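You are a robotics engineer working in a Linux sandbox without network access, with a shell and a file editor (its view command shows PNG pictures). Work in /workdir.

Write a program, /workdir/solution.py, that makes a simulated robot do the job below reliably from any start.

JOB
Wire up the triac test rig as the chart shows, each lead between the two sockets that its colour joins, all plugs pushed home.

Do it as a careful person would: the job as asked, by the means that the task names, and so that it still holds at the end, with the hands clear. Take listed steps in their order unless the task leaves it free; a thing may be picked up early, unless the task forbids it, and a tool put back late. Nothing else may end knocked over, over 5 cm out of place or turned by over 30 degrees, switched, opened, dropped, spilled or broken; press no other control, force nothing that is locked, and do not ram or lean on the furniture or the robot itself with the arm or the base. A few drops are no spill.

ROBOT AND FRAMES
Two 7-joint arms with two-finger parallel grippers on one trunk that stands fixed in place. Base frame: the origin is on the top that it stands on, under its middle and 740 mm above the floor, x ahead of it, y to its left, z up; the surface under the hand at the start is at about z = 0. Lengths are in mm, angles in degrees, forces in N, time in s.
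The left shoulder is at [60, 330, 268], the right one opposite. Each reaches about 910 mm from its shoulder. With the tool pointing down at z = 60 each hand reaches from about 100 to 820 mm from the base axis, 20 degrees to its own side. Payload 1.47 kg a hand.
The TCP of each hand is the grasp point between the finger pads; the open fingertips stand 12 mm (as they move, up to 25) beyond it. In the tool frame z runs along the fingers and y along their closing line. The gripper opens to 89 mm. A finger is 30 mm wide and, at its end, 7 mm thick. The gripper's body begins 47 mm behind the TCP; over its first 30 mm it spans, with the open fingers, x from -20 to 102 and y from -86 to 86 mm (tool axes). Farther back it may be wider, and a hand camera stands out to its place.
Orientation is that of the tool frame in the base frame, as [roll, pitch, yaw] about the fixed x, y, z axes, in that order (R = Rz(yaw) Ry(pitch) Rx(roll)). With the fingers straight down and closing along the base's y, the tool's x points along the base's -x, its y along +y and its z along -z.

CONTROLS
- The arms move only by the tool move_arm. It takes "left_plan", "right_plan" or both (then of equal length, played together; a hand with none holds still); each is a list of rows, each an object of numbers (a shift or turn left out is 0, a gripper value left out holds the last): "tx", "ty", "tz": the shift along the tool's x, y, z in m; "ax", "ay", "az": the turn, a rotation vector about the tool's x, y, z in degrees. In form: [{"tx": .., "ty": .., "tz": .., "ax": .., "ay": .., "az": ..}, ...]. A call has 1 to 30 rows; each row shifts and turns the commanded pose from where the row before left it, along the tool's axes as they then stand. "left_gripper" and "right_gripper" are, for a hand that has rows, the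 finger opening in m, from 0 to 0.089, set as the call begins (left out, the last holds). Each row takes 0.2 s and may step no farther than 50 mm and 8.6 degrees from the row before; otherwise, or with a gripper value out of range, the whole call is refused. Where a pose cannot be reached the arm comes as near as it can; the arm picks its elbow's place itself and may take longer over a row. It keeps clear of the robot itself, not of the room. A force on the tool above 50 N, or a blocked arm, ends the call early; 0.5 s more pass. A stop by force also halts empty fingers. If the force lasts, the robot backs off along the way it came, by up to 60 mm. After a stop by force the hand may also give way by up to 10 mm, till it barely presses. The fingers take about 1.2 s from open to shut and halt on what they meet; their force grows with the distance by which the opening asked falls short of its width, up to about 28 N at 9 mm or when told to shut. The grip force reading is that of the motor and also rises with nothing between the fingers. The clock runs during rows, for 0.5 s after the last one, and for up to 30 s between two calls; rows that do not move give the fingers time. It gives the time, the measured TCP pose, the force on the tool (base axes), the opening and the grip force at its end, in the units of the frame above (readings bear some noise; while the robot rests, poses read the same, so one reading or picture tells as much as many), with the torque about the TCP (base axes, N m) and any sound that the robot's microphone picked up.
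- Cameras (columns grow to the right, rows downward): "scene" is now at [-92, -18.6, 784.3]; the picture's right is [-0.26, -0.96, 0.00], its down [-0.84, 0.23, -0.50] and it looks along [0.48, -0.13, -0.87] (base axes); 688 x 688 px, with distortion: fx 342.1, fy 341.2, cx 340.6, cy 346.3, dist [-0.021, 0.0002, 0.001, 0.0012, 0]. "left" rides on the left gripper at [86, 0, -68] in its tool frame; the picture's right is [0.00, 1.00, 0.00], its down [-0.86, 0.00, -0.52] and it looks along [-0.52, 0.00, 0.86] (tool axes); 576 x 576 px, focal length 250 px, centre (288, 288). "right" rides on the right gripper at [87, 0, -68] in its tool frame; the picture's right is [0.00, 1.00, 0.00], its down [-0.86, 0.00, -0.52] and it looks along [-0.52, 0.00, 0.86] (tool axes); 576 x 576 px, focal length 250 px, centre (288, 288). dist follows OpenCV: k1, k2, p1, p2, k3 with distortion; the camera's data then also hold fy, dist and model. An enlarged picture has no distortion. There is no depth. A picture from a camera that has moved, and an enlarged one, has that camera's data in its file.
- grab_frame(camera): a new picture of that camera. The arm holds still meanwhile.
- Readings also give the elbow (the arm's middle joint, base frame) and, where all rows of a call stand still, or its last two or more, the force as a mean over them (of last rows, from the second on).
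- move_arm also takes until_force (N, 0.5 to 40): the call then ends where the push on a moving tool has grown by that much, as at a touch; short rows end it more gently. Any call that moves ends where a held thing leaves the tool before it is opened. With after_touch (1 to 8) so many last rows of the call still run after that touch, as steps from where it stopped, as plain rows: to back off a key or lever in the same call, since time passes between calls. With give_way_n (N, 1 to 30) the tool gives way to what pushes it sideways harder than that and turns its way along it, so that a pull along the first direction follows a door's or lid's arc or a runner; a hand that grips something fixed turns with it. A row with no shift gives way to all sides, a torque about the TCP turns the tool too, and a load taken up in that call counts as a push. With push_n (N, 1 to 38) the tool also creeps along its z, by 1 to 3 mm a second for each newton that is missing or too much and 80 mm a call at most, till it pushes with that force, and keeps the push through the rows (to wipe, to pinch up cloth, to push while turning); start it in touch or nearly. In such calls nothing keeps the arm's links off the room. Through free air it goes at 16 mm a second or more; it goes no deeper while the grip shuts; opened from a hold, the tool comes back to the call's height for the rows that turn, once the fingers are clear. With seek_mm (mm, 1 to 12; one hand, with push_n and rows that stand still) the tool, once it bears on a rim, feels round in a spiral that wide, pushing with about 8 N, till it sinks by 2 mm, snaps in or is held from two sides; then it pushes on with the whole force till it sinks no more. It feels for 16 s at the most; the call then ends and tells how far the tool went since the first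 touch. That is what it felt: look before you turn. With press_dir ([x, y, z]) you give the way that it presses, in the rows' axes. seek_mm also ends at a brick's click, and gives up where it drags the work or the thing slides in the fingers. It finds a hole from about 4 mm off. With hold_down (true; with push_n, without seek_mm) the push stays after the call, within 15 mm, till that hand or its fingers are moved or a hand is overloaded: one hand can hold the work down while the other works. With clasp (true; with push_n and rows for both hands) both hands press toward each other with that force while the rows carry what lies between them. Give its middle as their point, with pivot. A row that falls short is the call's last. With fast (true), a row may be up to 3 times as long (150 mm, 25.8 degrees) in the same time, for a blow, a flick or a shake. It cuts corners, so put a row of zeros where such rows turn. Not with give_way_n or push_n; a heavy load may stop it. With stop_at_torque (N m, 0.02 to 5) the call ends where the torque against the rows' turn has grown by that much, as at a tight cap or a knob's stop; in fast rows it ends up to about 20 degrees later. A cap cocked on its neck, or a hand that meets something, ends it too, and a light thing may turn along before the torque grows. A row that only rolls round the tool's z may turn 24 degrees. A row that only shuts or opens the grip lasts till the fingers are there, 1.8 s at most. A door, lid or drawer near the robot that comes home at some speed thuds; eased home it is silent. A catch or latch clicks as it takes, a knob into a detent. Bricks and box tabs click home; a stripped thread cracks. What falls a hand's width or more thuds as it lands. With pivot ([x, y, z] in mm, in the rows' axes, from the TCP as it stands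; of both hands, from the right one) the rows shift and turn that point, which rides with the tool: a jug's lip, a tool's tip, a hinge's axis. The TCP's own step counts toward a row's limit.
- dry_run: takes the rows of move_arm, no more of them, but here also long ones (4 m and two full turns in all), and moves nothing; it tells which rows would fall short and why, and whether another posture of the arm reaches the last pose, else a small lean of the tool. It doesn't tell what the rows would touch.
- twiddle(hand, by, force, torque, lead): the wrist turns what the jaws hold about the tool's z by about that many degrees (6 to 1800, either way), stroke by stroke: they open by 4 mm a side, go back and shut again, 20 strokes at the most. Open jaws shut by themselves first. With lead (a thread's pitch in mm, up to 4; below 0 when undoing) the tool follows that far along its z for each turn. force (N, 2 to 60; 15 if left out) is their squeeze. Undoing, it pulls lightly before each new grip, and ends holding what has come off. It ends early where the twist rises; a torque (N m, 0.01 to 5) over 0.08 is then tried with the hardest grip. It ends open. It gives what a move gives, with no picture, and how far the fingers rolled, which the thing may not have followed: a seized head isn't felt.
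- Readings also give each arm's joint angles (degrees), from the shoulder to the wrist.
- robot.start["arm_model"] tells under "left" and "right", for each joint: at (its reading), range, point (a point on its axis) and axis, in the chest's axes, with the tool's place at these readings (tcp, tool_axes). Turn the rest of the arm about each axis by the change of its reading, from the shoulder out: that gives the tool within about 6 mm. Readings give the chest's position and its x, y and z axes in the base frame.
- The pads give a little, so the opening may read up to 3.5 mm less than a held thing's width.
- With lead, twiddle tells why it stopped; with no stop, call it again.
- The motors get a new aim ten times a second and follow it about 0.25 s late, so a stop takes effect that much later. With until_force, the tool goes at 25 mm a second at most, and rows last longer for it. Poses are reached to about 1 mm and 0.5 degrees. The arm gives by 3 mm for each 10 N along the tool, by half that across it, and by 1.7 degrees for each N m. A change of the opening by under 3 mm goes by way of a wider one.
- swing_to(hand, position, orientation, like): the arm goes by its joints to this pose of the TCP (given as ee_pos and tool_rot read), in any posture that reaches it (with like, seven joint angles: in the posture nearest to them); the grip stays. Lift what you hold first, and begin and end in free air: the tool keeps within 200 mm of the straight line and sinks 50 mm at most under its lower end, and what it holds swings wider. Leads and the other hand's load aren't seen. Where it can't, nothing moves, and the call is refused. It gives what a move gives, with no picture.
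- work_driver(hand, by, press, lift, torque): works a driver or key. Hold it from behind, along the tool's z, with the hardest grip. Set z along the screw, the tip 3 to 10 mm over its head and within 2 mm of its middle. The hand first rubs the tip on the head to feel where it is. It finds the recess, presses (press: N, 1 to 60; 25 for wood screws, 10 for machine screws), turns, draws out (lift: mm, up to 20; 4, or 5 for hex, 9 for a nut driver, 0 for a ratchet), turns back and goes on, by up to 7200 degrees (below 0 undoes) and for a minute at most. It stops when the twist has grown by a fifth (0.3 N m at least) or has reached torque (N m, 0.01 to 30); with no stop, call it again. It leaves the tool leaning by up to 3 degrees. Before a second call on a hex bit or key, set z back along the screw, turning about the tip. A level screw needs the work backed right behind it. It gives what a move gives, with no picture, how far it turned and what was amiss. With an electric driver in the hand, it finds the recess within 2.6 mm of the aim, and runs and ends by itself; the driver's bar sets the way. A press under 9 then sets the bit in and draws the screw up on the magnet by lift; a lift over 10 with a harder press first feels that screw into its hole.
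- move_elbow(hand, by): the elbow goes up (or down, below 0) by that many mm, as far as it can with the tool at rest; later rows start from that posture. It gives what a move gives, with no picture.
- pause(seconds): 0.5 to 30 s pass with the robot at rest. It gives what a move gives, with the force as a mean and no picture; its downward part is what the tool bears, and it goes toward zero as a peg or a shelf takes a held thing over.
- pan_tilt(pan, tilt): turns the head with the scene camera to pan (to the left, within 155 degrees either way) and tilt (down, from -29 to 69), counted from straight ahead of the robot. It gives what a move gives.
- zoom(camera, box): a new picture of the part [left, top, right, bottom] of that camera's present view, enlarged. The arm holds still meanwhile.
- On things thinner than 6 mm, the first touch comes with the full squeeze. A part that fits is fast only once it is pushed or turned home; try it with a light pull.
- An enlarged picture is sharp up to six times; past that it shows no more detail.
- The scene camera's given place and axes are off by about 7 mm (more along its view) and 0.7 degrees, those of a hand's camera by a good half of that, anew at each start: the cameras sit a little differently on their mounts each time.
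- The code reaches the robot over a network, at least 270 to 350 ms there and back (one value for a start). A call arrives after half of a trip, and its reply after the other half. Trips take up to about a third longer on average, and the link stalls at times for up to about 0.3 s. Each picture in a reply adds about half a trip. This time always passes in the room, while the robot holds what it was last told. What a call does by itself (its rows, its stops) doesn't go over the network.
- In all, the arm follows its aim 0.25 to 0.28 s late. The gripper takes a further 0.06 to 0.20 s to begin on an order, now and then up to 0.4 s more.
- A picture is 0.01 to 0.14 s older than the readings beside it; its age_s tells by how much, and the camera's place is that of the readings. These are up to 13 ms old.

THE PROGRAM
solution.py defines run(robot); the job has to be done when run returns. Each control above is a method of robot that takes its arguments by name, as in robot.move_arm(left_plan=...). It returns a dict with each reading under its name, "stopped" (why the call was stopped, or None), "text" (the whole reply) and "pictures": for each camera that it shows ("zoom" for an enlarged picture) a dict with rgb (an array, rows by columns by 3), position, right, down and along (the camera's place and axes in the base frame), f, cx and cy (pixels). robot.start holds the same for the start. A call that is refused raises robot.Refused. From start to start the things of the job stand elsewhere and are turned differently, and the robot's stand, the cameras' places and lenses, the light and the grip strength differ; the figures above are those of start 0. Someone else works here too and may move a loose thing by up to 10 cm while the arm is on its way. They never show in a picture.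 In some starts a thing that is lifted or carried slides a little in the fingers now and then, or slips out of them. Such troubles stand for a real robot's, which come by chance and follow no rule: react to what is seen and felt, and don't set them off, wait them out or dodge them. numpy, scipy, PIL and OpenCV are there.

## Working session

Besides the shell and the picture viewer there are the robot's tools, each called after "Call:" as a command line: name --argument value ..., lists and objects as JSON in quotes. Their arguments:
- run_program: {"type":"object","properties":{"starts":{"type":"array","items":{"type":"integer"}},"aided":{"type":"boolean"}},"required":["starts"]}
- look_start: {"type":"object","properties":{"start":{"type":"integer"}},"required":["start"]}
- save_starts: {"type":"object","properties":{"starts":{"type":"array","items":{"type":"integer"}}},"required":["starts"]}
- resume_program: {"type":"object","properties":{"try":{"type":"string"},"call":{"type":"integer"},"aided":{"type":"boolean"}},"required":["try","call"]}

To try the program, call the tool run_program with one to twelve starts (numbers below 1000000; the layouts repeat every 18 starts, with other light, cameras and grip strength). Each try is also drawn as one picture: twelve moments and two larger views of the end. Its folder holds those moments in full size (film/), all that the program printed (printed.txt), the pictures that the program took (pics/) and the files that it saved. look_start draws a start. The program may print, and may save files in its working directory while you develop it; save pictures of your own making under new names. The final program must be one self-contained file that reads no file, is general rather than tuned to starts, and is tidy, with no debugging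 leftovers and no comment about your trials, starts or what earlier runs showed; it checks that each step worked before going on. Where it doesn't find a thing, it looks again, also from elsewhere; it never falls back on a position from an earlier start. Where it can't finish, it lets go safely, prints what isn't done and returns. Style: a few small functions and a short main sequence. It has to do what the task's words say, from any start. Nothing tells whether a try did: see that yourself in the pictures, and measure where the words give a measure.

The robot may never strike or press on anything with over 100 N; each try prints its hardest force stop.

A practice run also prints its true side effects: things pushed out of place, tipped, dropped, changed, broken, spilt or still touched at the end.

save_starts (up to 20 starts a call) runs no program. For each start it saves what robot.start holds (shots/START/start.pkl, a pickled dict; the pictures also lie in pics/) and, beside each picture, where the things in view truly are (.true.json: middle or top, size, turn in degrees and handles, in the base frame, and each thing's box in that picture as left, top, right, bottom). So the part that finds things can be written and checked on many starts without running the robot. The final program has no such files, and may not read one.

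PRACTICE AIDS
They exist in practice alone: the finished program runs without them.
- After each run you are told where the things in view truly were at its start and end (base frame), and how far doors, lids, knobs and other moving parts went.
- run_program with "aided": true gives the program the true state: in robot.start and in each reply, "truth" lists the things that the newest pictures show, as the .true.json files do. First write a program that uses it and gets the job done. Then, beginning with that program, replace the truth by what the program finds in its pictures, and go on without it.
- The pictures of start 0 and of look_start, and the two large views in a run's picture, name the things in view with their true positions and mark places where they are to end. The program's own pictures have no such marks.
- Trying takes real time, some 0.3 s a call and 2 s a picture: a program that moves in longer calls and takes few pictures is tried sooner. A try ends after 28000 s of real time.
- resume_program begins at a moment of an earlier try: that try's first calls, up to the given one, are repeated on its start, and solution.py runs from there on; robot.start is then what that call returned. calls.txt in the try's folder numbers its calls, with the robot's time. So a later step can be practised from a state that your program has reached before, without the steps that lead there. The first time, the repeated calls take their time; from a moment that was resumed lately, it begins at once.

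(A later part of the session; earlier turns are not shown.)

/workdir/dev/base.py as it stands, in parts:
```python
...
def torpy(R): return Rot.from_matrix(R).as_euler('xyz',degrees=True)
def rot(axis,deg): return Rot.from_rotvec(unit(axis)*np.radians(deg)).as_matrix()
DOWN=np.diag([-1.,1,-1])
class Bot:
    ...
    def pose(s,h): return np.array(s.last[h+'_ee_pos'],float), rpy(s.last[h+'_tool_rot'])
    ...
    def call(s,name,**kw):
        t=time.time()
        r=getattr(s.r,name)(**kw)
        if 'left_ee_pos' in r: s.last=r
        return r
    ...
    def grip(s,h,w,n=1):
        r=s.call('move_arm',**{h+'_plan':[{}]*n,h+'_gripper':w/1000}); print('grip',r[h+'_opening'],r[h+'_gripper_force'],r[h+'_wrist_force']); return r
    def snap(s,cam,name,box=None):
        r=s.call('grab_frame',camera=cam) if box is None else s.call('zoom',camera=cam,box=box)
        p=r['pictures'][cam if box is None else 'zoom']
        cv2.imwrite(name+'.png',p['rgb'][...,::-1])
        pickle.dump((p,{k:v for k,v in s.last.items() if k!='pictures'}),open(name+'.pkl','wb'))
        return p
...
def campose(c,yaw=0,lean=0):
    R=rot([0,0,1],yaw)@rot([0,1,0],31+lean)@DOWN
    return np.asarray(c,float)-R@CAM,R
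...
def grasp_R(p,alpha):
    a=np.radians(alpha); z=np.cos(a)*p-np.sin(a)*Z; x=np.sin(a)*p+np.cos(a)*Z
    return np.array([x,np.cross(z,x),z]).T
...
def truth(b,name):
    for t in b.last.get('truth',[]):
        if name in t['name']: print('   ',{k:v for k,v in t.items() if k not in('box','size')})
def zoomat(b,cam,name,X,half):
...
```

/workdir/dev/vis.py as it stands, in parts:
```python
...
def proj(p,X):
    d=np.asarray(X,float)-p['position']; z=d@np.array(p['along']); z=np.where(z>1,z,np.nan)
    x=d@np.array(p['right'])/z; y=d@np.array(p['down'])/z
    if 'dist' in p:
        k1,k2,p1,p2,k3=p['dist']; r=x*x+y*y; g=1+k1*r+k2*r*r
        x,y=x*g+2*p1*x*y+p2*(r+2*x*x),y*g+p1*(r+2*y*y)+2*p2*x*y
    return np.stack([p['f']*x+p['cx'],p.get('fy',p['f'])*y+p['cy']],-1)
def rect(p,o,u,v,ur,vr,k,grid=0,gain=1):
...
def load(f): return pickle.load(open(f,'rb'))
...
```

Call:
resume_program --try "runs/007_start0" --call 33 --aided true

```text
start 0: the program ran to its end; ended at 75 s after 20 calls; force stops 0; side effects: rig black lead b is still touched; picture: runs/008_start0/film.png
truly, at the start (base frame, mm): black lead middle [484.0, 129.0, 3.0]; black plug middle [386.0, 146.0, 6.0], turned -89.0 degrees; black plug middle [386.0, 108.0, 6.0], turned -89.0 degrees; blue lead middle [303.0, 0.0, 3.0]; blue plug middle [205.0, 19.0, 6.0], turned -90.0 degrees; blue plug middle [205.0, -19.0, 6.0], turned -90.0 degrees; green lead middle [405.0, 26.0, 3.0]; green plug middle [308.0, 50.0, 6.0], turned -93.0 degrees; green plug middle [307.0, 12.0, 6.0], turned -93.0 degrees; red lead middle [291.0, -301.0, 3.0]; red plug middle [193.0, -276.0, 6.0], turned -89.0 degrees; red plug middle [194.0, -314.0, 6.0], turned -89.0 degrees; yellow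 lead middle [351.0, -400.0, 4.0]; yellow plug middle [251.0, -392.0, 6.0], turned -85.0 degrees; yellow plug middle [258.0, -430.0, 6.0], turned -84.0 degrees; purple lead middle [346.0, -447.0, 4.0]
truly, at the end (base frame, mm): black lead middle [435.0, -17.0, 37.0]; black plug middle [322.0, 35.0, 6.0], turned -117.0 degrees; black plug middle [409.0, -56.0, 60.0], turned -86.0 degrees; blue lead middle [303.0, 0.0, 3.0]; blue plug middle [205.0, 19.0, 6.0], turned -90.0 degrees; blue plug middle [205.0, -19.0, 6.0], turned -90.0 degrees; green lead middle [406.0, 26.0, 3.0]; green plug middle [310.0, 51.0, 6.0], turned -95.0 degrees; green plug middle [307.0, 12.0, 6.0], turned -93.0 degrees; red lead middle [291.0, -301.0, 3.0]; red plug middle [193.0, -276.0, 6.0], turned -89.0 degrees; red plug middle [194.0, -314.0, 6.0], turned -89.0 degrees; yellow lead middle [351.0, -400.0, 4.0]; yellow plug middle [251.0, -392.0, 6.0], turned -85.0 degrees; yellow plug middle [258.0, -430.0, 6.0], turned -84.0 degrees; purple lead middle [346.0, -447.0, 4.0]
[ 0.  -0.1 -1.3] [-0.5, 0.1, 2.9] 11.8 None []
[-0.1 -0.2 -2.9] [0.0, 1.0, 5.1] 11.8 None []
[-0.1  0.1 -3.5] [-0.6, 2.3, 5.8] 11.8 None []
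[ 0.  -0.1 -4.5] [-0.8, 2.1, 9.1] 11.8 None []
[ 0.2  0.  -7.3] [-1.6, 1.9, 9.2] 11.8 None []
[-0.2  0.  -8.9] [-0.3, 1.0, 9.0] 11.8 None ['heard: snap']
[-0.2 -0.1 -9.4] [-0.4, 1.9, 11.0] 11.8 None []
[-0.3 -0.2 -9.4] [-3.3, 3.5, 16.6] 11.8 None []
[-0.3 -0.2 -9.4] [-5.6, 4.8, 21.4] 11.8 None []
[-0.3 -0.2 -9.5] [-4.7, 5.0, 23.8] 11.8 None []
    {'name': 'black plug', 'centre': [322.0, 35.0, 6.0], 'yaw': -119.0, 'tilt': 90, 'foot_top_z': [0.0, 12.0]}
    {'name': 'black plug', 'centre': [409.0, -56.0, 58.0], 'yaw': -85.0, 'tilt': 0, 'foot_top_z': [32.0, 84.0]}
[-0.2 -0.3 -9.4] [-6.5, 5.8, 23.1] 11.8 None []
[-0.2 -0.2 -9.4] [-2.4, 2.1, 16.9] 11.8 None []
[-0.1 -0.3 -9.4] [-3.7, 3.9, 13.7] 11.8 None []
[ 0.  -0.3 -9.3] [-2.1, 1.9, 8.9] 11.8 None []
[ 0.  -0.2 -9.3] [-0.7, 1.1, 6.7] 11.8 None []
[ 0.1 -0.1 -9.2] [0.0, 0.1, 0.8] 11.8 None []
[ 0.4  0.1 -9. ] [1.1, -1.1, -4.5] 11.8 None []
[ 0.5  0.2 -6.8] [-1.0, -0.8, -10.0] 11.8 None []
    {'name': 'black plug', 'centre': [322.0, 35.0, 6.0], 'yaw': -117.0, 'tilt': 90, 'foot_top_z': [0.0, 12.0]}
    {'name': 'black plug', 'centre': [409.0, -56.0, 60.0], 'yaw': -86.0, 'tilt': 1, 'foot_top_z': [34.0, 86.0]}
```

```bash
cd /workdir; python3 -c "
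from dev.vis import *
ims=[cv2.imread('runs/008_start0/'+n+'.png') for n in('b_in','b_out')]
ims=[(255*(i/255)**.6).astype(np.uint8) for i in ims]
p=load('runs/005_start1/own12.pkl')[0]
st=load('shots/1/start.pkl')['pictures']['scene']
ims.append(cv2.resize(st['rgb'][290:400,280:390,::-1],(576,576),interpolation=cv2.INTER_CUBIC))
cv2.imwrite('/tmp/a.png',np.hstack(ims))
for s in range(18):
    st=load(f'shots/{s}/start.pkl'); print(s,st['left_ee_pos'],st['left_joint angles'],st['right_ee_pos'],st['right_joint angles'],st['pictures']['scene']['position'],st['pictures']['scene']['f'],st['pictures']['left']['f'],st['pictures']['right']['f'])
"
```

```text
0 [390.6, -29.0, 329.1] [43.1, 1.7, 4.4, 98.3, -0.1, 80.0, -132.5] [344.1, -390.5, 361.1] [-53.6, -42.1, 26.2, 126.1, 17.3, 92.8, 147.3] [-92.  -18.6 784.3] 342.1 250.2 250.2
1 [318.6, 35.4, 365.6] [39.8, -16.4, 7.4, 111.1, 2.1, 85.2, -133.2] [380.5, -374.7, 345.4] [-57.1, -38.7, 33.7, 124.5, 20.3, 89.2, 150.1] [-94.2 -16.5 781.7] 296.0 250.2 250.2
2 [388.1, 51.3, 289.8] [40.1, -9.2, 0.2, 116.8, 0.0, 72.5, -139.7] [392.6, -244.9, 348.1] [17.9, -26.1, -2.7, 122.1, -1.2, 83.9, -164.4] [-94.6 -10.6 780.4] 351.2 250.2 250.2
3 [498.9, 35.2, 256.9] [10.4, 11.4, 25.9, 99.4, -5.3, 70.4, -142.3] [390.3, -364.3, 309.4] [-55.0, -38.0, 36.1, 129.5, 21.4, 83.2, 152.2] [-93.2 -10.1 781.5] 353.1 250.2 250.2
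4 [463.0, -8.6, 277.8] [24.7, 9.8, 16.9, 97.2, -3.0, 73.4, -137.8] [369.0, -436.1, 359.0] [-52.5, -32.6, 23.7, 122.2, 12.6, 88.2, 147.4] [-96.6 -21.6 780.9] 354.7 250.2 250.2
5 [318.9, -30.8, 365.6] [35.6, -6.6, 17.3, 101.2, 2.0, 85.1, -127.3] [397.2, -363.3, 305.4] [-55.4, -36.8, 37.3, 129.2, 21.5, 82.1, 152.9] [-92.6 -17.1 779.5] 291.9 250.2 250.2
6 [386.4, 63.8, 300.2] [46.2, -11.3, -6.3, 117.0, -1.3, 74.2, -139.7] [451.0, -310.0, 311.4] [-54.0, -26.7, 46.1, 119.9, 19.2, 79.9, 165.4] [-96.1 -15.  779.8] 348.9 250.2 250.2
7 [453.5, 92.5, 258.9] [28.3, -3.0, 2.8, 115.2, 0.2, 67.8, -149.0] [385.8, -304.4, 325.3] [-48.3, -40.5, 37.0, 127.3, 23.0, 87.2, 160.3] [-94.  -10.5 780.9] 376.6 250.2 250.2
8 [383.8, 78.4, 306.1] [46.8, -13.6, -7.9, 118.2, -1.9, 75.3, -140.4] [374.7, -271.6, 349.6] [-53.9, -46.9, 40.4, 123.2, 28.4, 95.2, 159.0] [-94.5  -5.9 779.9] 310.4 250.2 250.2
9 [462.2, -24.3, 343.6] [34.6, 12.0, 7.9, 83.2, -1.6, 84.9, -137.5] [415.4, -490.6, 307.1] [-65.9, -21.9, 34.9, 121.3, 12.6, 77.2, 144.2] [-102.2  -28.2  778.8] 371.5 250.2 250.2
10 [388.2, 51.5, 302.3] [40.2, -9.5, 0.1, 114.9, 0.0, 74.6, -139.7] [468.4, -355.8, 285.2] [-59.2, -21.2, 48.1, 121.0, 16.2, 74.1, 162.3] [-89.2 -13.2 785.7] 291.1 250.2 250.2
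11 [388.8, 45.1, 332.0] [32.5, -8.6, 7.7, 109.1, 1.2, 79.4, -140.1] [392.6, -244.9, 345.6] [17.9, -26.1, -2.7, 122.6, -1.2, 83.5, -164.5] [-97.6 -15.5 778.7] 347.2 250.2 250.2
12 [486.2, 94.8, 341.1] [19.6, 1.6, 9.4, 96.5, -0.3, 81.9, -150.9] [390.2, -248.6, 309.1] [15.5, -27.1, -1.3, 129.3, -0.6, 77.8, -165.5] [-89.1 -19.9 787.4] 284.7 250.2 250.2
13 [458.6, 62.2, 256.4] [28.9, 1.0, 5.1, 111.1, -0.1, 67.9, -146.0] [427.0, -355.9, 299.1] [-56.4, -30.9, 41.6, 125.7, 20.3, 79.0, 156.9] [-91.3 -14.4 784. ] 367.4 250.2 250.2
14 [462.3, 23.0, 321.8] [27.8, 5.4, 10.1, 95.2, -1.0, 79.5, -141.9] [379.3, -265.3, 314.6] [-51.1, -46.5, 42.5, 128.6, 29.4, 89.4, 160.7] [-94.8 -15.5 779.4] 375.5 250.2 250.2
15 [390.0, -36.3, 298.6] [43.4, 2.7, 4.7, 102.2, -0.2, 75.2, -131.8] [408.6, -509.0, 339.4] [-66.4, -20.6, 32.3, 115.6, 10.9, 82.1, 142.7] [-100.5  -36.   783.4] 299.4 250.2 250.2
16 [380.9, 90.9, 317.9] [48.4, -15.6, -10.1, 118.0, -2.8, 77.4, -140.8] [399.9, -295.5, 312.3] [-47.4, -37.5, 39.3, 127.5, 22.8, 83.8, 163.0] [-92.2 -11.5 782.6] 319.0 250.2 250.2
17 [389.0, 45.0, 293.3] [32.5, -8.5, 7.8, 115.3, 1.2, 73.1, -140.1] [431.5, -314.4, 267.2] [-57.7, -33.7, 49.0, 129.4, 25.6, 75.7, 159.2] [-91.4  -9.  783.1] 308.2 250.2 250.2
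```

View /tmp/a.png

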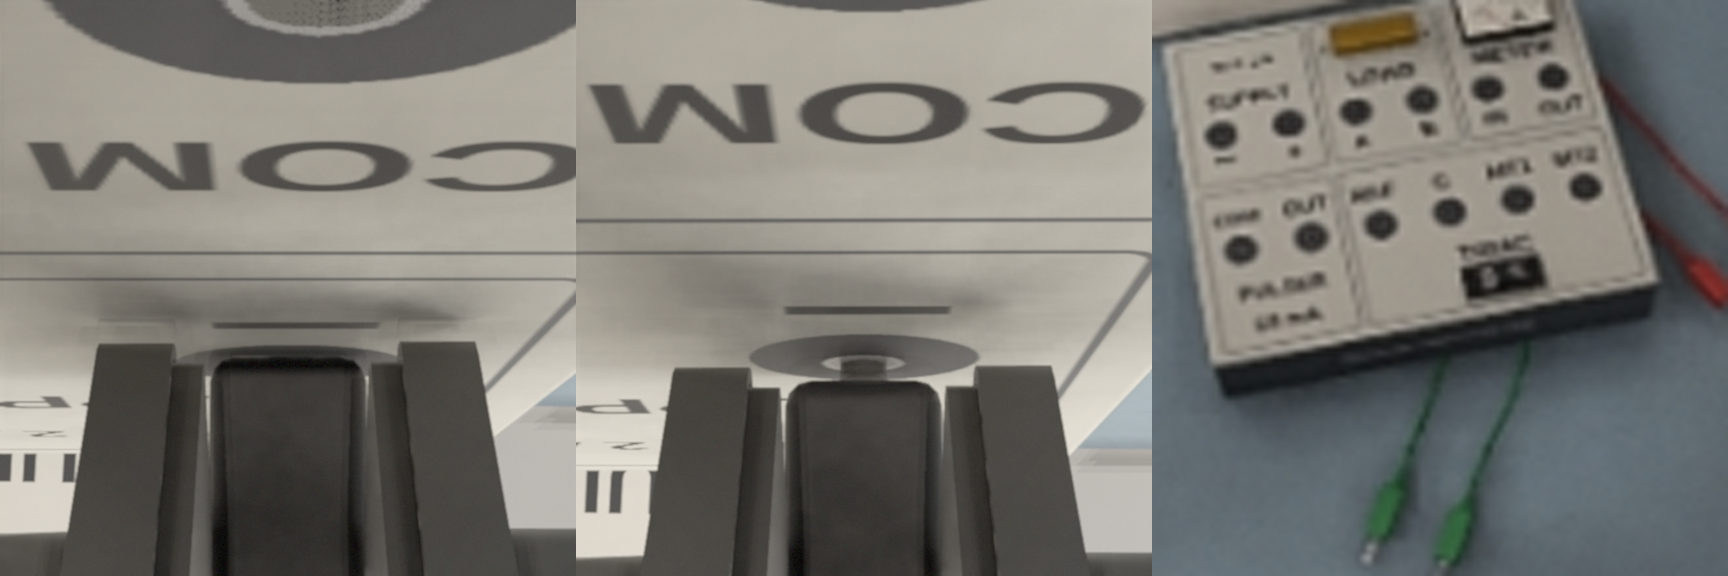

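```bash
cd /workdir
cat > /tmp/t.py <<'EOF'
from dev.vis import *
PT=np.array([[0,0,0],[0,0,0],[0,0,293],[52.5,0,293],[-25,0,635.5],[-25,0,635.5],[-101,0,732.5]])
def frames(h,q):
    s=1 if h=='right' else -1
    R=np.eye(3);t=np.array([60,-330.*s,268]);out=[]
    for i in range(7):
        a=np.array([0,0,s]) if i%2==0 else np.array([0,1,0])
        D=Rot.from_rotvec(a*np.radians(q[i])).as_matrix()
        t=t+R@(PT[i]-D@PT[i]); R=R@D; out.append((R,t))
    return out
ims=[]
for f in ['shots/12/start.pkl','shots/8/start.pkl','shots/10/start.pkl','runs/005_start1/sc.pkl','runs/003_start0/sc.pkl','runs/005_start1/g_all.pkl']:
    st=load(f)
    if isinstance(st,tuple): p,st=st
    else: p=st['pictures']['scene']
    im=cv2.resize(p['rgb'][...,::-1],None,fx=1,fy=1).copy()
    for h in('left','right'):
        F=frames(h,st[h+'_joint angles'])
        W=lambda i,x:F[i][0]@np.array(x,float)+F[i][1]
        print(h,W(6,[-101,0,882.3])-st[h+'_ee_pos'],W(3,PT[3])-st[h+'_elbow'])
        def line(a,b,c):
            u=proj(p,[a,b])
            if np.isfinite(u).all(): cv2.line(im,tuple(np.clip(u[0],-3e3,3e3).astype(int)),tuple(np.clip(u[1],-3e3,3e3).astype(int)),c,1)
        ch=[W(0,[0,0,-268]),W(0,PT[0]),W(2,PT[2]),W(3,PT[3]),W(3,[-25,0,293]),W(4,PT[4]),W(5,[-101,0,635.5]),W(6,[-101,0,882.3])]
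        for a,b in zip(ch,ch[1:]): line(a,b,(0,255,255))
        for i in(1,3,5):
            line(W(i,PT[i]),W(i,PT[i]+[0,100,0]),(0,0,255)); line(W(i,PT[i]),W(i,PT[i]-[0,100,0]),(255,0,0))
    line([0,0,0],[0,0,700],(0,255,0))
    ims.append(cv2.resize(im,(640,640)))
cv2.imwrite('/tmp/a.png',np.vstack([np.hstack(ims[:3]),np.hstack(ims[3:])]))
EOF
python3 /tmp/t.py
```

```text
left [0.19 0.66 0.17] [0.31 1.31 0.04]
right [0.29 0.23 0.17] [ 0.22 -2.33 -2.96]
left [-0.61 -0.26 -0.  ] [1.2  1.22 0.41]
right [-0.04  0.31  0.15] [-2.36 -4.66 -0.41]
left [-0.1   0.25  0.31] [-2.65  0.72  3.05]
right [ 0.11  0.04 -0.07] [-1.35  2.74  1.35]
left [-0.06 -0.23 -0.84] [-0.48  0.54  0.86]
right [ 0.07 -0.2  -0.32] [0.09 0.08 0.09]
left [-0.26 -0.32  0.42] [-1.79 -0.01 -0.69]
right [-0.34 -0.54 -0.32] [ 1.18  0.17 -3.15]
left [-0.06 -0.23 -0.84] [-0.48  0.54  0.86]
right [ 0.07 -0.2  -0.32] [0.09 0.08 0.09]
```

View /tmp/a.png

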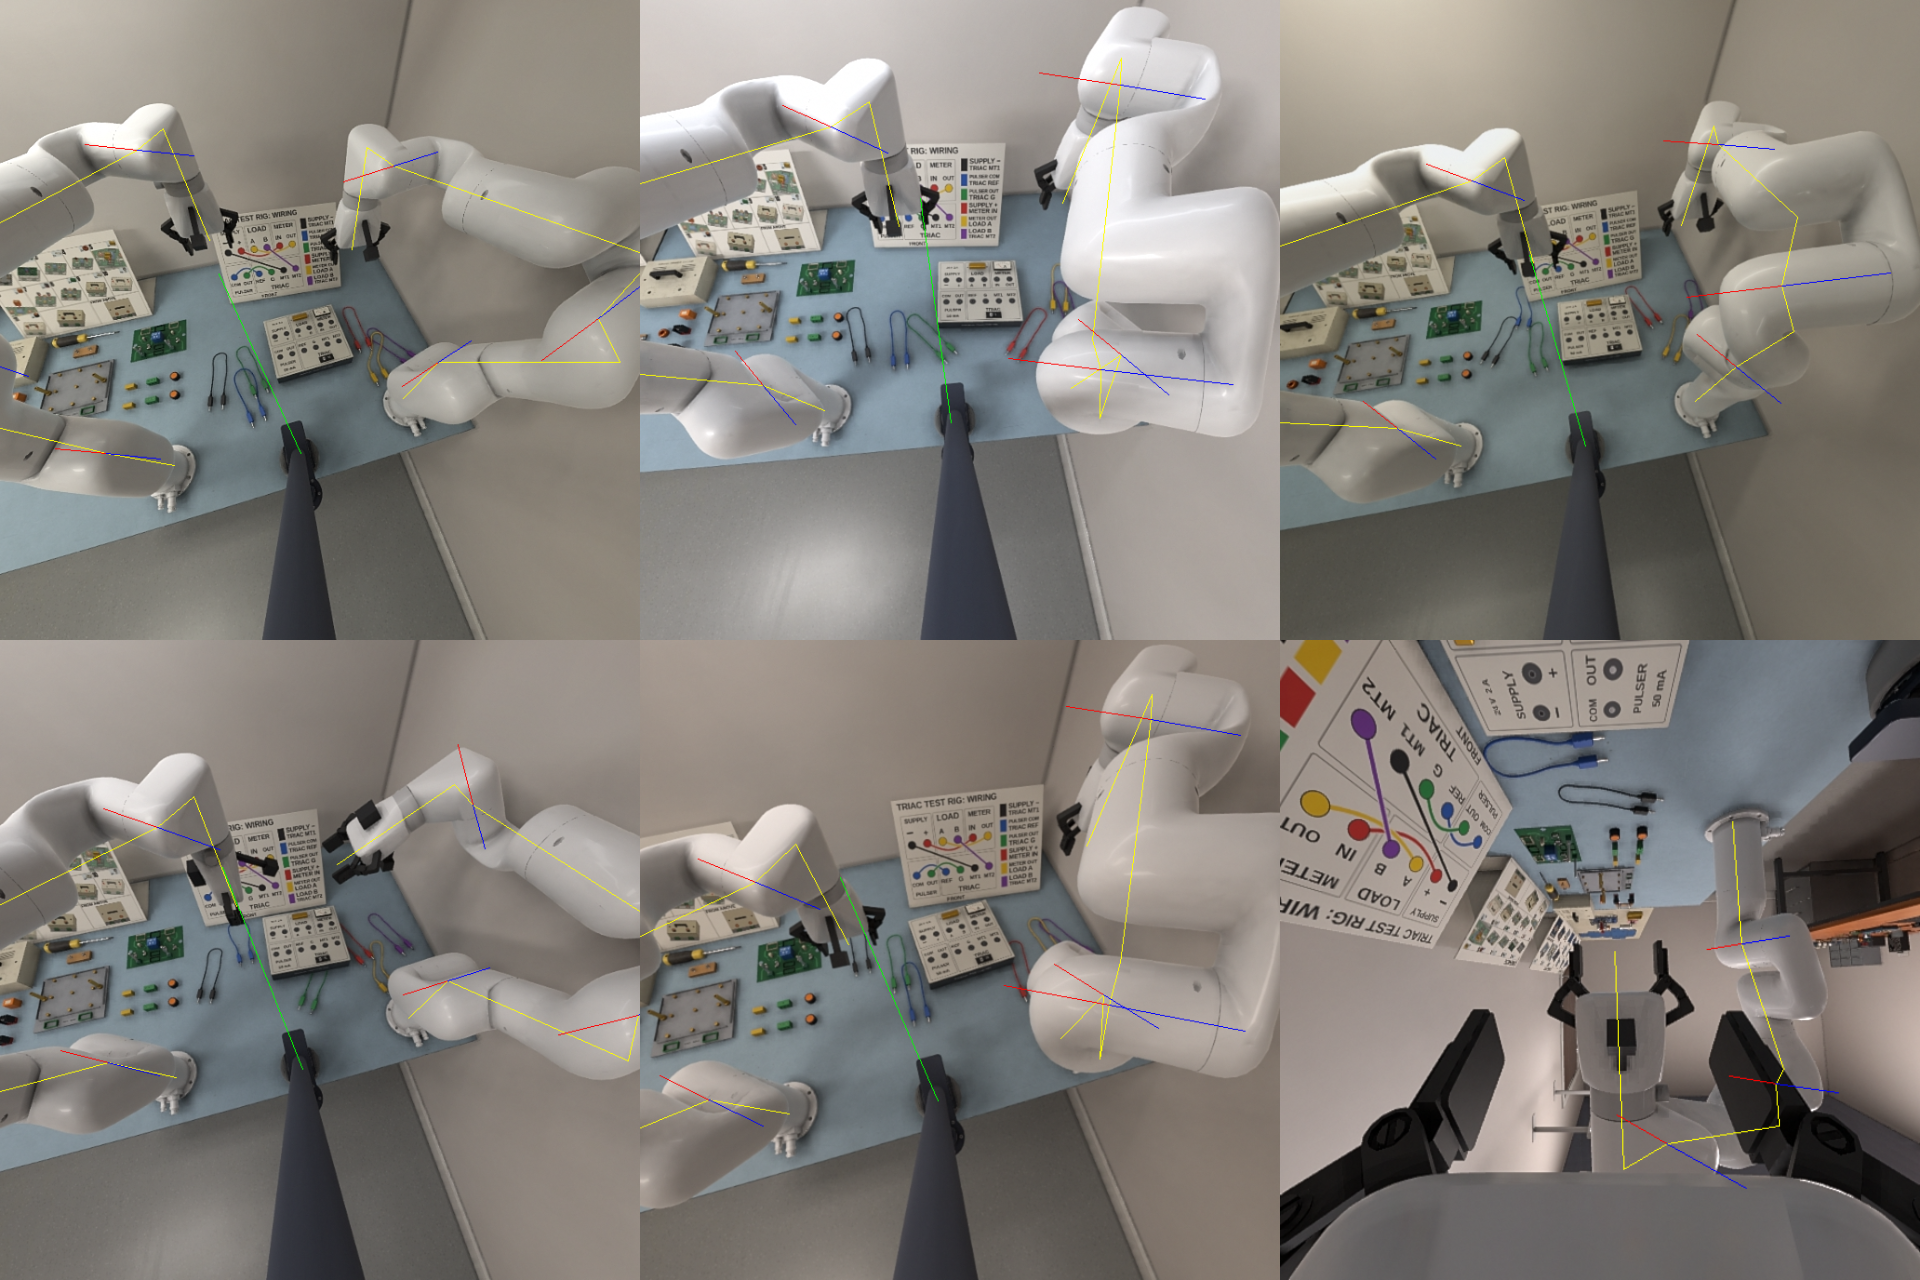

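```bash
cd /workdir
cat > dev/e6.py <<'EOF'
def run(robot):
    b=Bot(robot)
    o,R=b.pose('left'); S=np.array([408.5,-55,48]); o=np.array([386.6,-57.3,110.2-16])
    def show(r): print('   ',np.array(r['left_ee_pos'])-o,r['left_wrist_force'],r['left_opening'],r['time_s'],[l for l in r['text'].split('\n')[19:] if not l.startswith(('chest','head','left joints'))])
    def plug():
        b.snap('left','x'); print('   ',[(t['centre'],t['tilt']) for t in b.last['truth'] if t['name']=='black plug' and t['centre'][2]>30])
    import io,contextlib
    def go(*a,**k):
        with contextlib.redirect_stdout(io.StringIO()): return b.go('left',*a,**k)
    for off in ([0,1.5,0],[2.5,0,0],[0,-3.5,0]):
        print(off)
        go([(o+off+Z*4,R)]); show(go([(o+off+Z*3,R)]))
        show(go([(o+off-Z*8,R)],step=3,until_force=4))
        plug()
        go([(b.pose('left')[0]*[1,1,0]+Z*(o[2]+5),R)])
    for off in ([0,3.5,0],[-4,0,0]):
        print('seek',off)
        go([(o+off+Z*4,R)]); show(go([(o+off+Z*2,R)]))
        show(b.call('move_arm',left_plan=[{},{}],push_n=16,seek_mm=6,press_dir=[float(x) for x in R.T@-Z]))
        plug()
        go([(b.pose('left')[0]*[1,1,0]+Z*(o[2]+6),R)],step=5)
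        plug()
EOF
cat dev/base.py dev/e6.py > solution.py
```

```text
(no output)
```

Call:
resume_program --try "runs/007_start0" --call 21 --aided true

```text
start 0: the program ran to its end; ended at 68 s after 27 calls; force stops 0; side effects: rig black lead b is still touched; picture: runs/009_start0/film.png
truly, at the start (base frame, mm): black lead middle [484.0, 129.0, 3.0]; black plug middle [386.0, 146.0, 6.0], turned -89.0 degrees; black plug middle [386.0, 108.0, 6.0], turned -89.0 degrees; blue lead middle [303.0, 0.0, 3.0]; blue plug middle [205.0, 19.0, 6.0], turned -90.0 degrees; blue plug middle [205.0, -19.0, 6.0], turned -90.0 degrees; green lead middle [405.0, 26.0, 3.0]; green plug middle [308.0, 50.0, 6.0], turned -93.0 degrees; green plug middle [307.0, 12.0, 6.0], turned -93.0 degrees; red lead middle [291.0, -301.0, 3.0]; red plug middle [193.0, -276.0, 6.0], turned -89.0 degrees; red plug middle [194.0, -314.0, 6.0], turned -89.0 degrees; yellow lead middle [351.0, -400.0, 4.0]; yellow plug middle [251.0, -392.0, 6.0], turned -85.0 degrees; yellow plug middle [258.0, -430.0, 6.0], turned -84.0 degrees; purple lead middle [346.0, -447.0, 4.0]
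truly, at the end (base frame, mm): black lead middle [432.0, -20.0, 47.0]; black plug middle [321.0, 35.0, 6.0], turned -112.0 degrees; black plug middle [407.0, -56.0, 80.0], turned -85.0 degrees; blue lead middle [303.0, 0.0, 3.0]; blue plug middle [205.0, 19.0, 6.0], turned -90.0 degrees; blue plug middle [205.0, -19.0, 6.0], turned -90.0 degrees; green lead middle [406.0, 26.0, 3.0]; green plug middle [310.0, 51.0, 6.0], turned -95.0 degrees; green plug middle [307.0, 12.0, 6.0], turned -93.0 degrees; red lead middle [291.0, -301.0, 3.0]; red plug middle [193.0, -276.0, 6.0], turned -89.0 degrees; red plug middle [194.0, -314.0, 6.0], turned -89.0 degrees; yellow lead middle [351.0, -400.0, 4.0]; yellow plug middle [251.0, -392.0, 6.0], turned -85.0 degrees; yellow plug middle [258.0, -430.0, 6.0], turned -84.0 degrees; purple lead middle [346.0, -447.0, 4.0]
[0, 1.5, 0]
    [0.  1.6 3.5] [0.4, -0.4, -1.5] 12.0 32.2 []
    [-0.3  0.7 -5.4] [0.3, -2.9, 0.2] 12.0 34.1 ["stopped in row 4 (left hand): the force on the tool changed by as much as was asked; the commanded pose now lies on the row's line, as far along as the tool got"]
    [([409.0, -55.0, 69.0], 1)]
[2.5, 0, 0]
    [ 2.3 -0.3  2.2] [-0.3, 0.4, -0.5] 12.0 38.1 []
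    [ 2.8  0.  -0.7] [-1.2, 0.5, 1.5] 12.0 39.7 ["stopped in row 4 (left hand): the force on the tool changed by as much as was asked; the commanded pose now lies on the row's line, as far along as the tool got"]
    [([412.0, -56.0, 74.0], 1)]
[0, -3.5, 0]
    [ 0.3 -3.7  3.2] [0.4, -0.1, -0.5] 12.0 43.4 []
    [ 0.2 -3.8 -0.6] [-0.7, 0.8, 0.4] 12.0 44.9 ["stopped in row 3 (left hand): the force on the tool changed by as much as was asked; the commanded pose now lies on the row's line, as far along as the tool got"]
    [([409.0, -59.0, 74.0], 1)]
seek [0, 3.5, 0]
    [-0.3  3.5  2.4] [-0.6, -0.2, -0.7] 12.0 48.6 []
    [ -1.4   0.2 -17.2] [-0.1, -0.5, 1.1] 12.0 52.9 ['the left tool went since the first touch: [-1.0, -0.4, -10.8]', 'heard: snap', 'stopped in row 2 (left hand): it sank and bears again, or is held from two sides; the commanded pose is now the measured one']
    [([408.0, -56.0, 58.0], 1)]
    [([407.0, -55.0, 80.0], 1)]
seek [-4, 0, 0]
    [-4.7  0.   1.4] [-0.3, 0.6, -0.4] 12.0 58.0 []
    [ -1.8  -0.5 -17.5] [0.6, 0.4, 2.3] 12.0 65.0 ['the left tool went since the first touch: [2.2, -0.3, -16.4]', 'heard: snap', 'stopped in row 2 (left hand): it sank and bears again, or is held from two sides; the commanded pose is now the measured one']
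    [([408.0, -56.0, 58.0], 2)]
    [([407.0, -55.0, 81.0], 1)]
```

```bash
cd /workdir
cat > /tmp/t.py <<'EOF'
import sys; sys.path.insert(0,'dev')
from base import *
PT=np.array([[0,0,0],[0,0,0],[0,0,293],[52.5,0,293],[-25,0,635.5],[-25,0,635.5],[-101,0,732.5]])
def fk(h,q):
    s=1 if h=='right' else -1
    R=np.eye(3);t=np.array([60,-330.*s,268]);P=[];A=[]
    for i in range(7):
        a=np.array([0,0,s]) if i%2==0 else np.array([0,1,0])
        P.append(R@PT[i]+t);A.append(R@a)
        D=Rot.from_rotvec(a*np.radians(q[i])).as_matrix()
        t=t+R@(PT[i]-D@PT[i]); R=R@D
    p=R@[-101,0,882.3]+t
    return p,R@np.diag([-1,-1,1.]),np.vstack([np.cross(A,p-np.array(P)).T/1000,np.array(A).T]),P[3]
def track(h,q,way):
    q=np.array(q,float)
    for p1,R1 in way:
        p0,R0,_,_=fk(h,q); rv=Rot.from_matrix(R0.T@R1).as_rotvec()
        for t in np.linspace(0,1,30)[1:]:
            pt=p0+(np.array(p1)-p0)*t; Rt=R0@Rot.from_rotvec(rv*t).as_matrix()
            for k in range(3):
                p,R,J,_=fk(h,q); e=np.r_[(pt-p)/1000,Rot.from_matrix(Rt@R.T).as_rotvec()]
                q+=np.degrees(J.T@np.linalg.solve(J@J.T+1e-5*np.eye(6),e))
    return q
R=grasp_R(np.array([-1,0,0.]),40); R2=rot([0,1,0],-90)@R; R3=rot(Z,4.6)@R2
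D=[('left',[43.1,1.7,4.4,98.3,-0.1,80,-132.5],[campose([300,-130,330])],[41.9, 30.8, 8.9, 76.8, 19.0, 93.5, -132.0]),
('left',[40.4, 38.9, 8.9, 79.7, 17.1, 83.4, -137.1],[campose([200,0,230])],[40.1, 5.6, 9.1, 129.3, 23.9, 67.9, -143.9]),
('left',[39.8, 13.4, 9.5, 130.1, 24.3, 60.3, -147.3],[([300,100,250],DOWN)],[35.5, -27.9, 7.4, 139.3, 3.7, 68.5, -139.2]),
('left',[38.8, -18.9, 5.4, 124.2, 1.9, 74.7, -136.6],[([330,60,300],rot([0,0,1],90)@DOWN)],[26.1, -19.8, 16.2, 124.1, 5.7, 75.2, -50.2]),
('left',[43.1,1.7,4.4,98.3,-0.1,80,-132.5],[([390,100,250],DOWN),([407,108,129],R)],[26.7, 33.8, -5.8, 92.1, 19.1, 102.1, -164.1]),
('left',[27.0, 12.1, -3.2, 83.4, 24.3, 129.6, -148.5],[([330,100,400],R2)],[33.5, -46.6, 17.2, 138.8, -19.2, 59.9, -125.6]),
('left',[33.5, -46.6, 17.2, 138.8, -19.2, 59.9, -125.6],[([200,30,400],R3),([200,30,200],R3),([386,-57,165],R3),([386,-57,111],R3)],[-53.7, -27.4, 111.0, 134.6, -32.0, 21.4, -83.3]),
('left',[-54.2, -27.6, 111.3, 134.4, -31.8, 21.3, -83.4],[([355,-60,125],R3),([322,-62,243],R3)],[-0.3, -19.5, 65.7, 131.9, -27.8, 45.0, -91.3]),
('left',[-0.3, -19.5, 65.7, 131.9, -27.8, 45.0, -91.3],[([300,200,300],R3)],[33.0, -73.8, 15.0, 166.2, -15.4, 58.7, -129.9]),
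]
for h,q,w,r in D:
    s=track(h,q,w); print(s.round(0),np.array(r),fk(h,s)[3].round(0),fk(h,r)[3].round(0))
EOF
python3 /tmp/t.py
```

```text
[  43.   30.    8.   78.   19.   93. -132.] [  41.9   30.8    8.9   76.8   19.    93.5 -132. ] [197. 194. 495.] [199. 194. 493.]
[  39.    6.   10.  128.   23.   69. -144.] [  40.1    5.6    9.1  129.3   23.9   67.9 -143.9] [118. 272. 554.] [116. 272. 555.]
[  35.  -28.    7.  140.    4.   68. -140.] [  35.5  -27.9    7.4  139.3    3.7   68.5 -139.2] [-19. 378. 551.] [-18. 377. 551.]
[ 26. -20.  16. 124.   6.  75. -50.] [ 26.1 -19.8  16.2 124.1   5.7  75.2 -50.2] [  7. 339. 561.] [  7. 340. 561.]
[  28.   34.   -7.   92.   20.  102. -164.] [  26.7   33.8   -5.8   92.1   19.1  102.1 -164.1] [246. 239. 482.] [247. 242. 482.]
[  31.  -48.   19.  139.  -17.   59. -128.] [  33.5  -46.6   17.2  138.8  -19.2   59.9 -125.6] [-105.  409.  502.] [-97. 416. 506.]
[-54. -27. 111. 135. -32.  22. -83.] [-53.7 -27.4 111.  134.6 -32.   21.4 -83.3] [ 11. 179. 520.] [ 10. 179. 519.]
[ -1. -20.  67. 132. -27.  46. -91.] [ -0.3 -19.5  65.7 131.9 -27.8  45.  -91.3] [-20. 280. 550.] [-17. 282. 551.]
[  32.  -73.   15.  166.  -16.   57. -130.] [  33.   -73.8   15.   166.2  -15.4   58.7 -129.9] [-171.  459.  404.] [-172.  464.  398.]
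```

```bash
cd /workdir
python3 - <<'EOF'
from dev.vis import *
ims=[]
for s in range(18):
    st=load(f'shots/{s}/start.pkl')
    ims.append(st['pictures']['right']['rgb'][:340,:,::-1])
ims=[cv2.resize(i,(460,272),interpolation=cv2.INTER_AREA) for i in ims]+[np.zeros((272,460,3),np.uint8)]*2
cv2.imwrite('/tmp/a.png',np.vstack([np.hstack(ims[i:i+4]) for i in range(0,20,4)]))
ims=[]
for s in (3,7,8,17,4,6,12,15):
    st=load(f'shots/{s}/start.pkl')
    ims.append(rect(st['pictures']['scene'],[0,0,3],[0,-1,0],[-1,0,0],(-400,60),(-520,-80),1.0,0,1.2))
cv2.imwrite('/tmp/b.png',np.vstack([np.hstack(ims[:4]),np.hstack(ims[4:])]))
EOF
```

```text
(no output)
```

View /tmp/a.png

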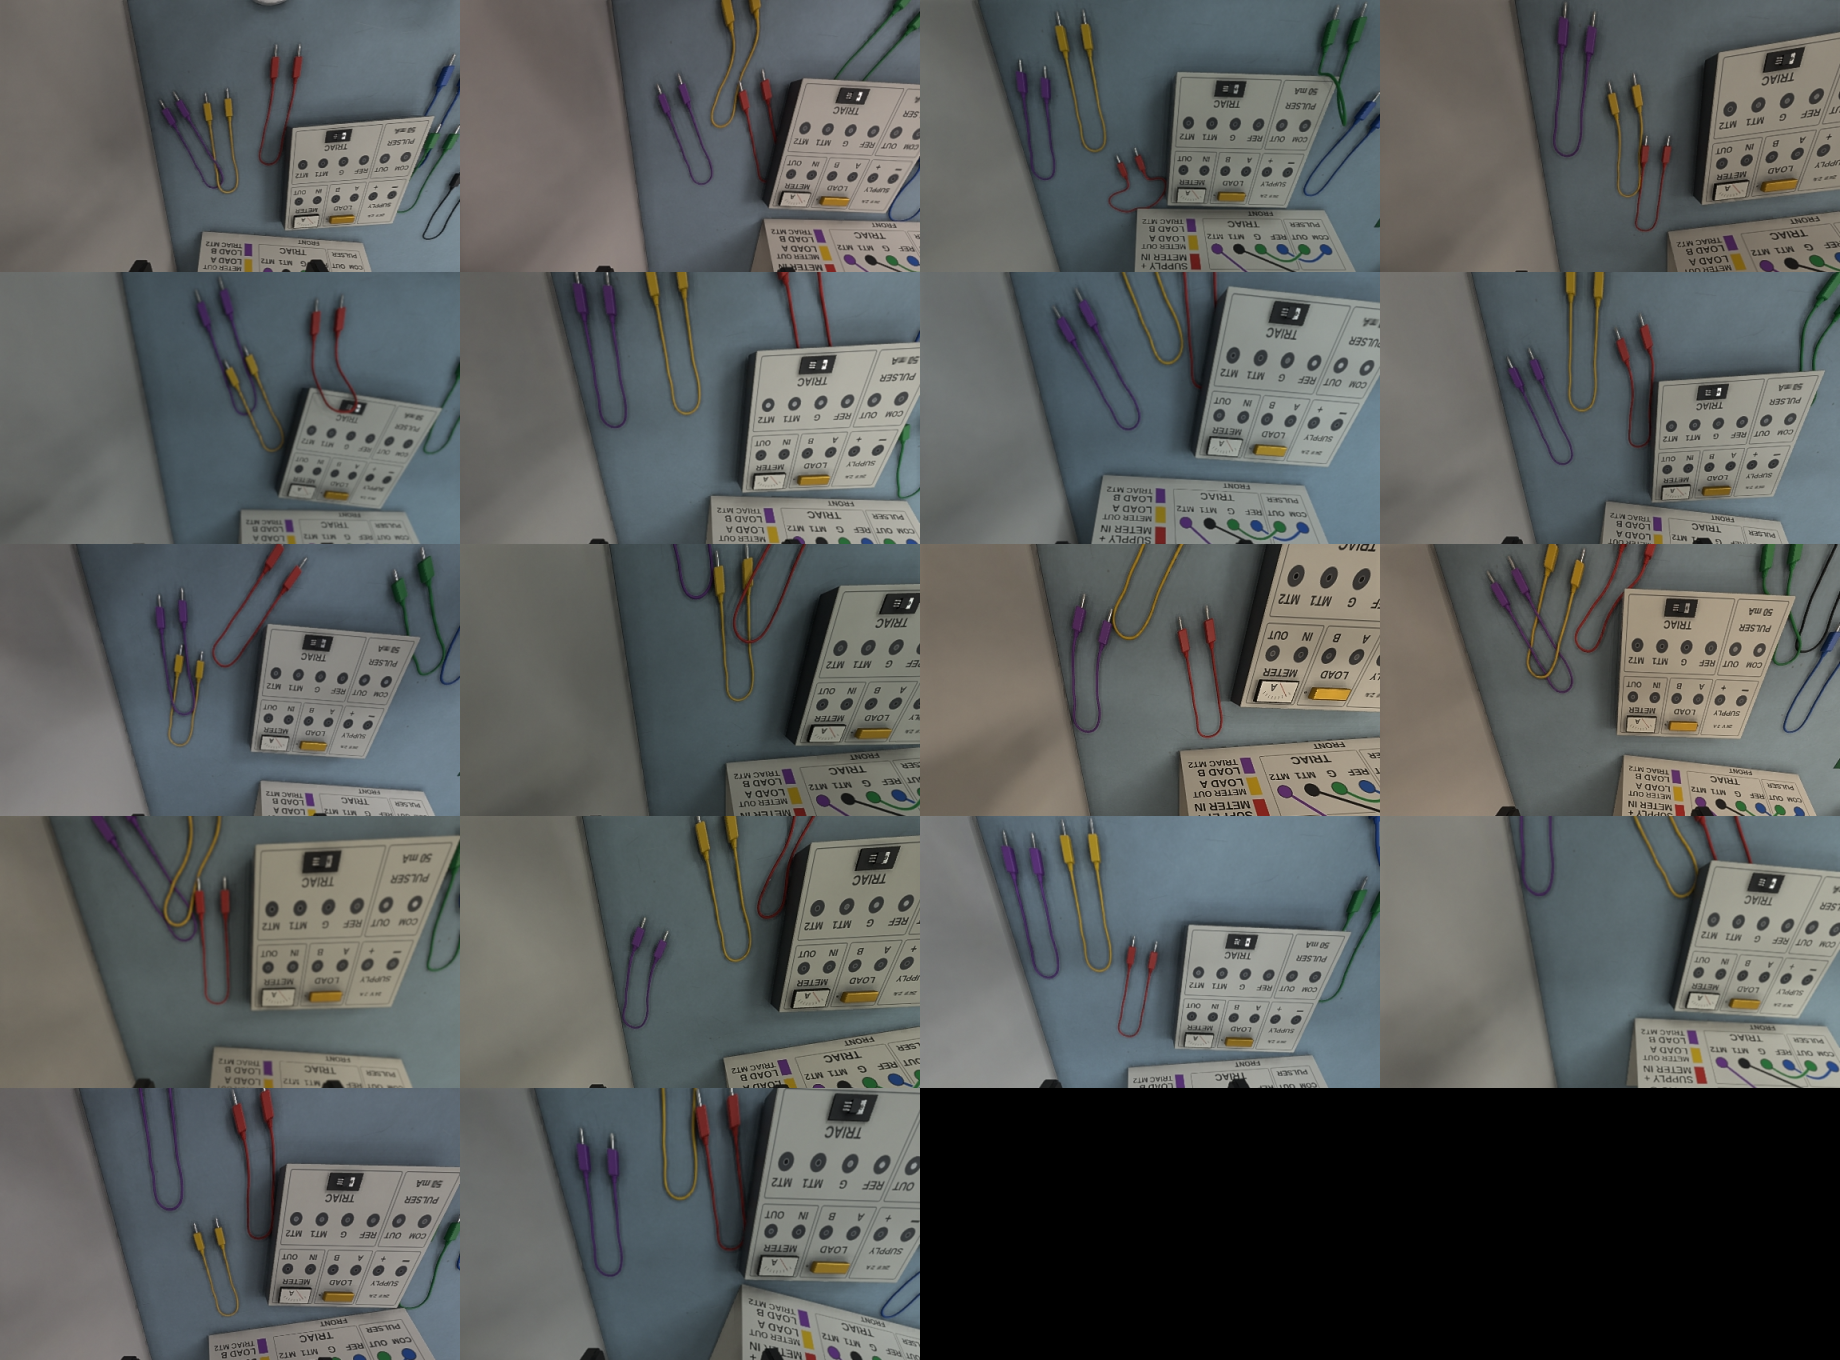

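View /tmp/b.png

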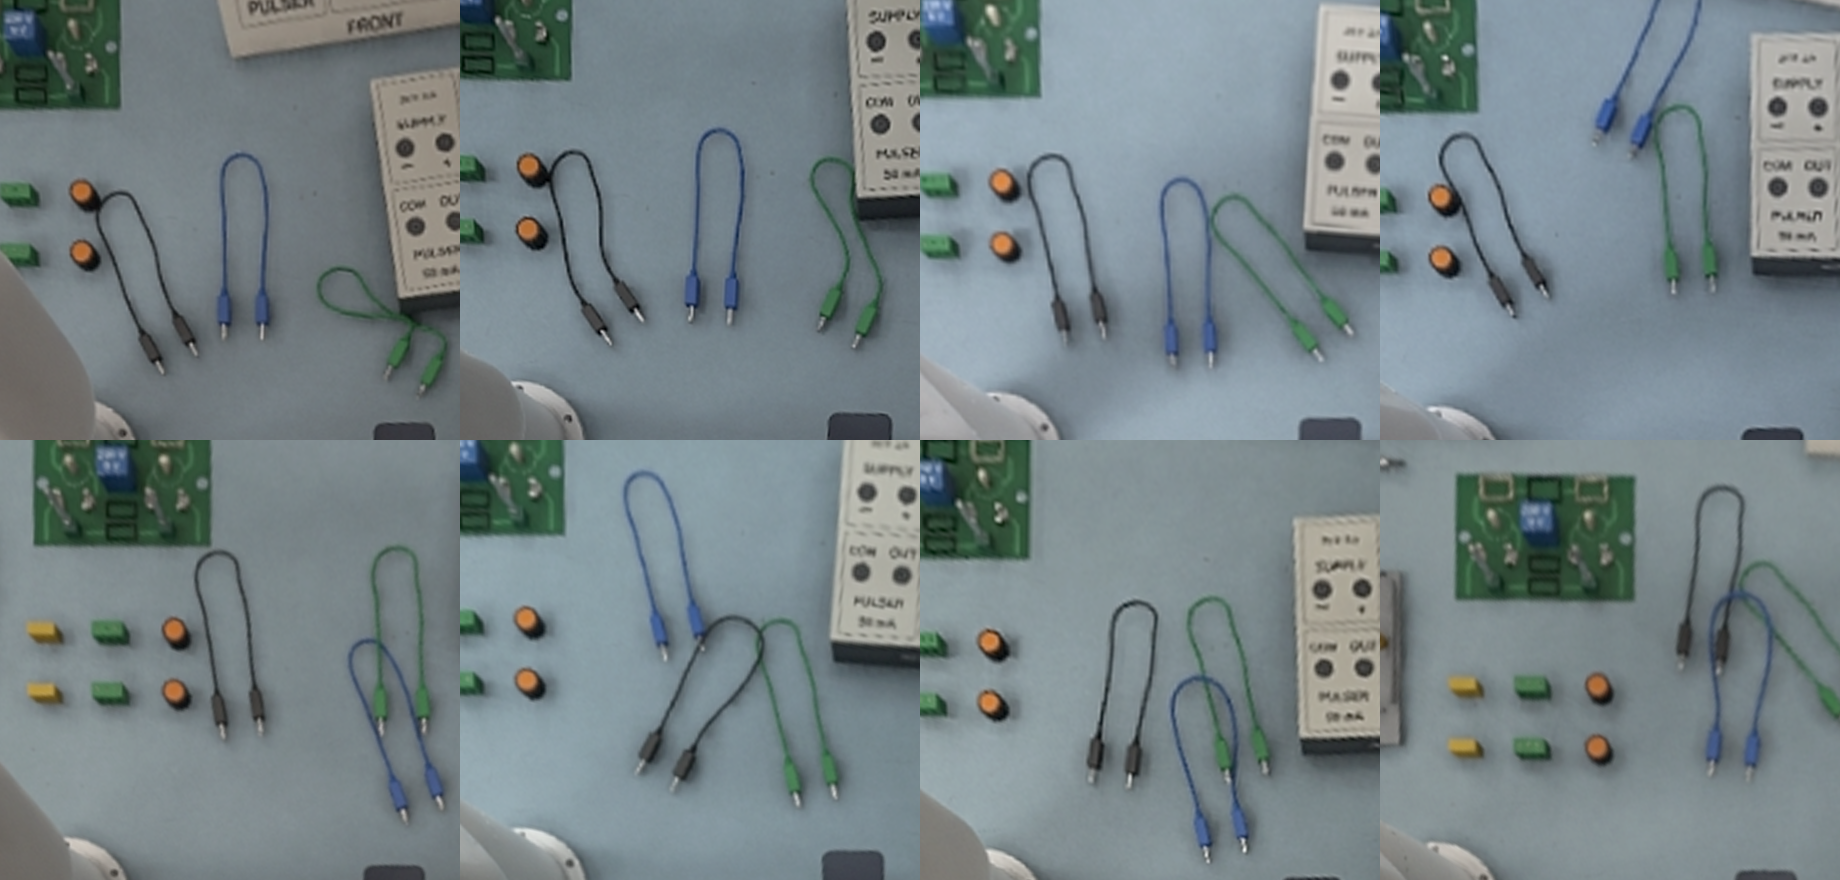

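```bash
cd /workdir; cat > dev/e7.py <<'EOF'
def run(robot):
    b=Bot(robot)
    print(time.time())
    c=np.array([174,-42,6.]); p=rot(Z,146)@[1,0,0]
    R=grasp_R(-p,90)
    print(torpy(R))
    R=rot(Z,-34)@DOWN
    T=c-p*5+Z*(25.5-6+2)
    b.go('left',[(T+[60,0,200],R),(T+Z*60,R)],grip=26)
    b.snap('left','a')
    b.go('left',[(T,R)],step=15)
    b.grip('left',0)
    for k,d in enumerate([Z*20+p*20,Z*40+p*40,Z*80+p*60,Z*130+p*60,Z*180+p*40,Z*240,Z*320-p*40]):
        r=b.go('left',[(T+d,R)],step=10,until_force=10)
        r=b.call('move_arm',left_plan=[{}]*3); print(r['left_wrist_force'])
        if k in(1,3,6): zoomat(b,'scene','s%d'%k,[260,-80,30],70); truth(b,'green')
    print(time.time())
EOF
cat dev/base.py dev/e7.py > solution.py
```

```text
(no output)
```

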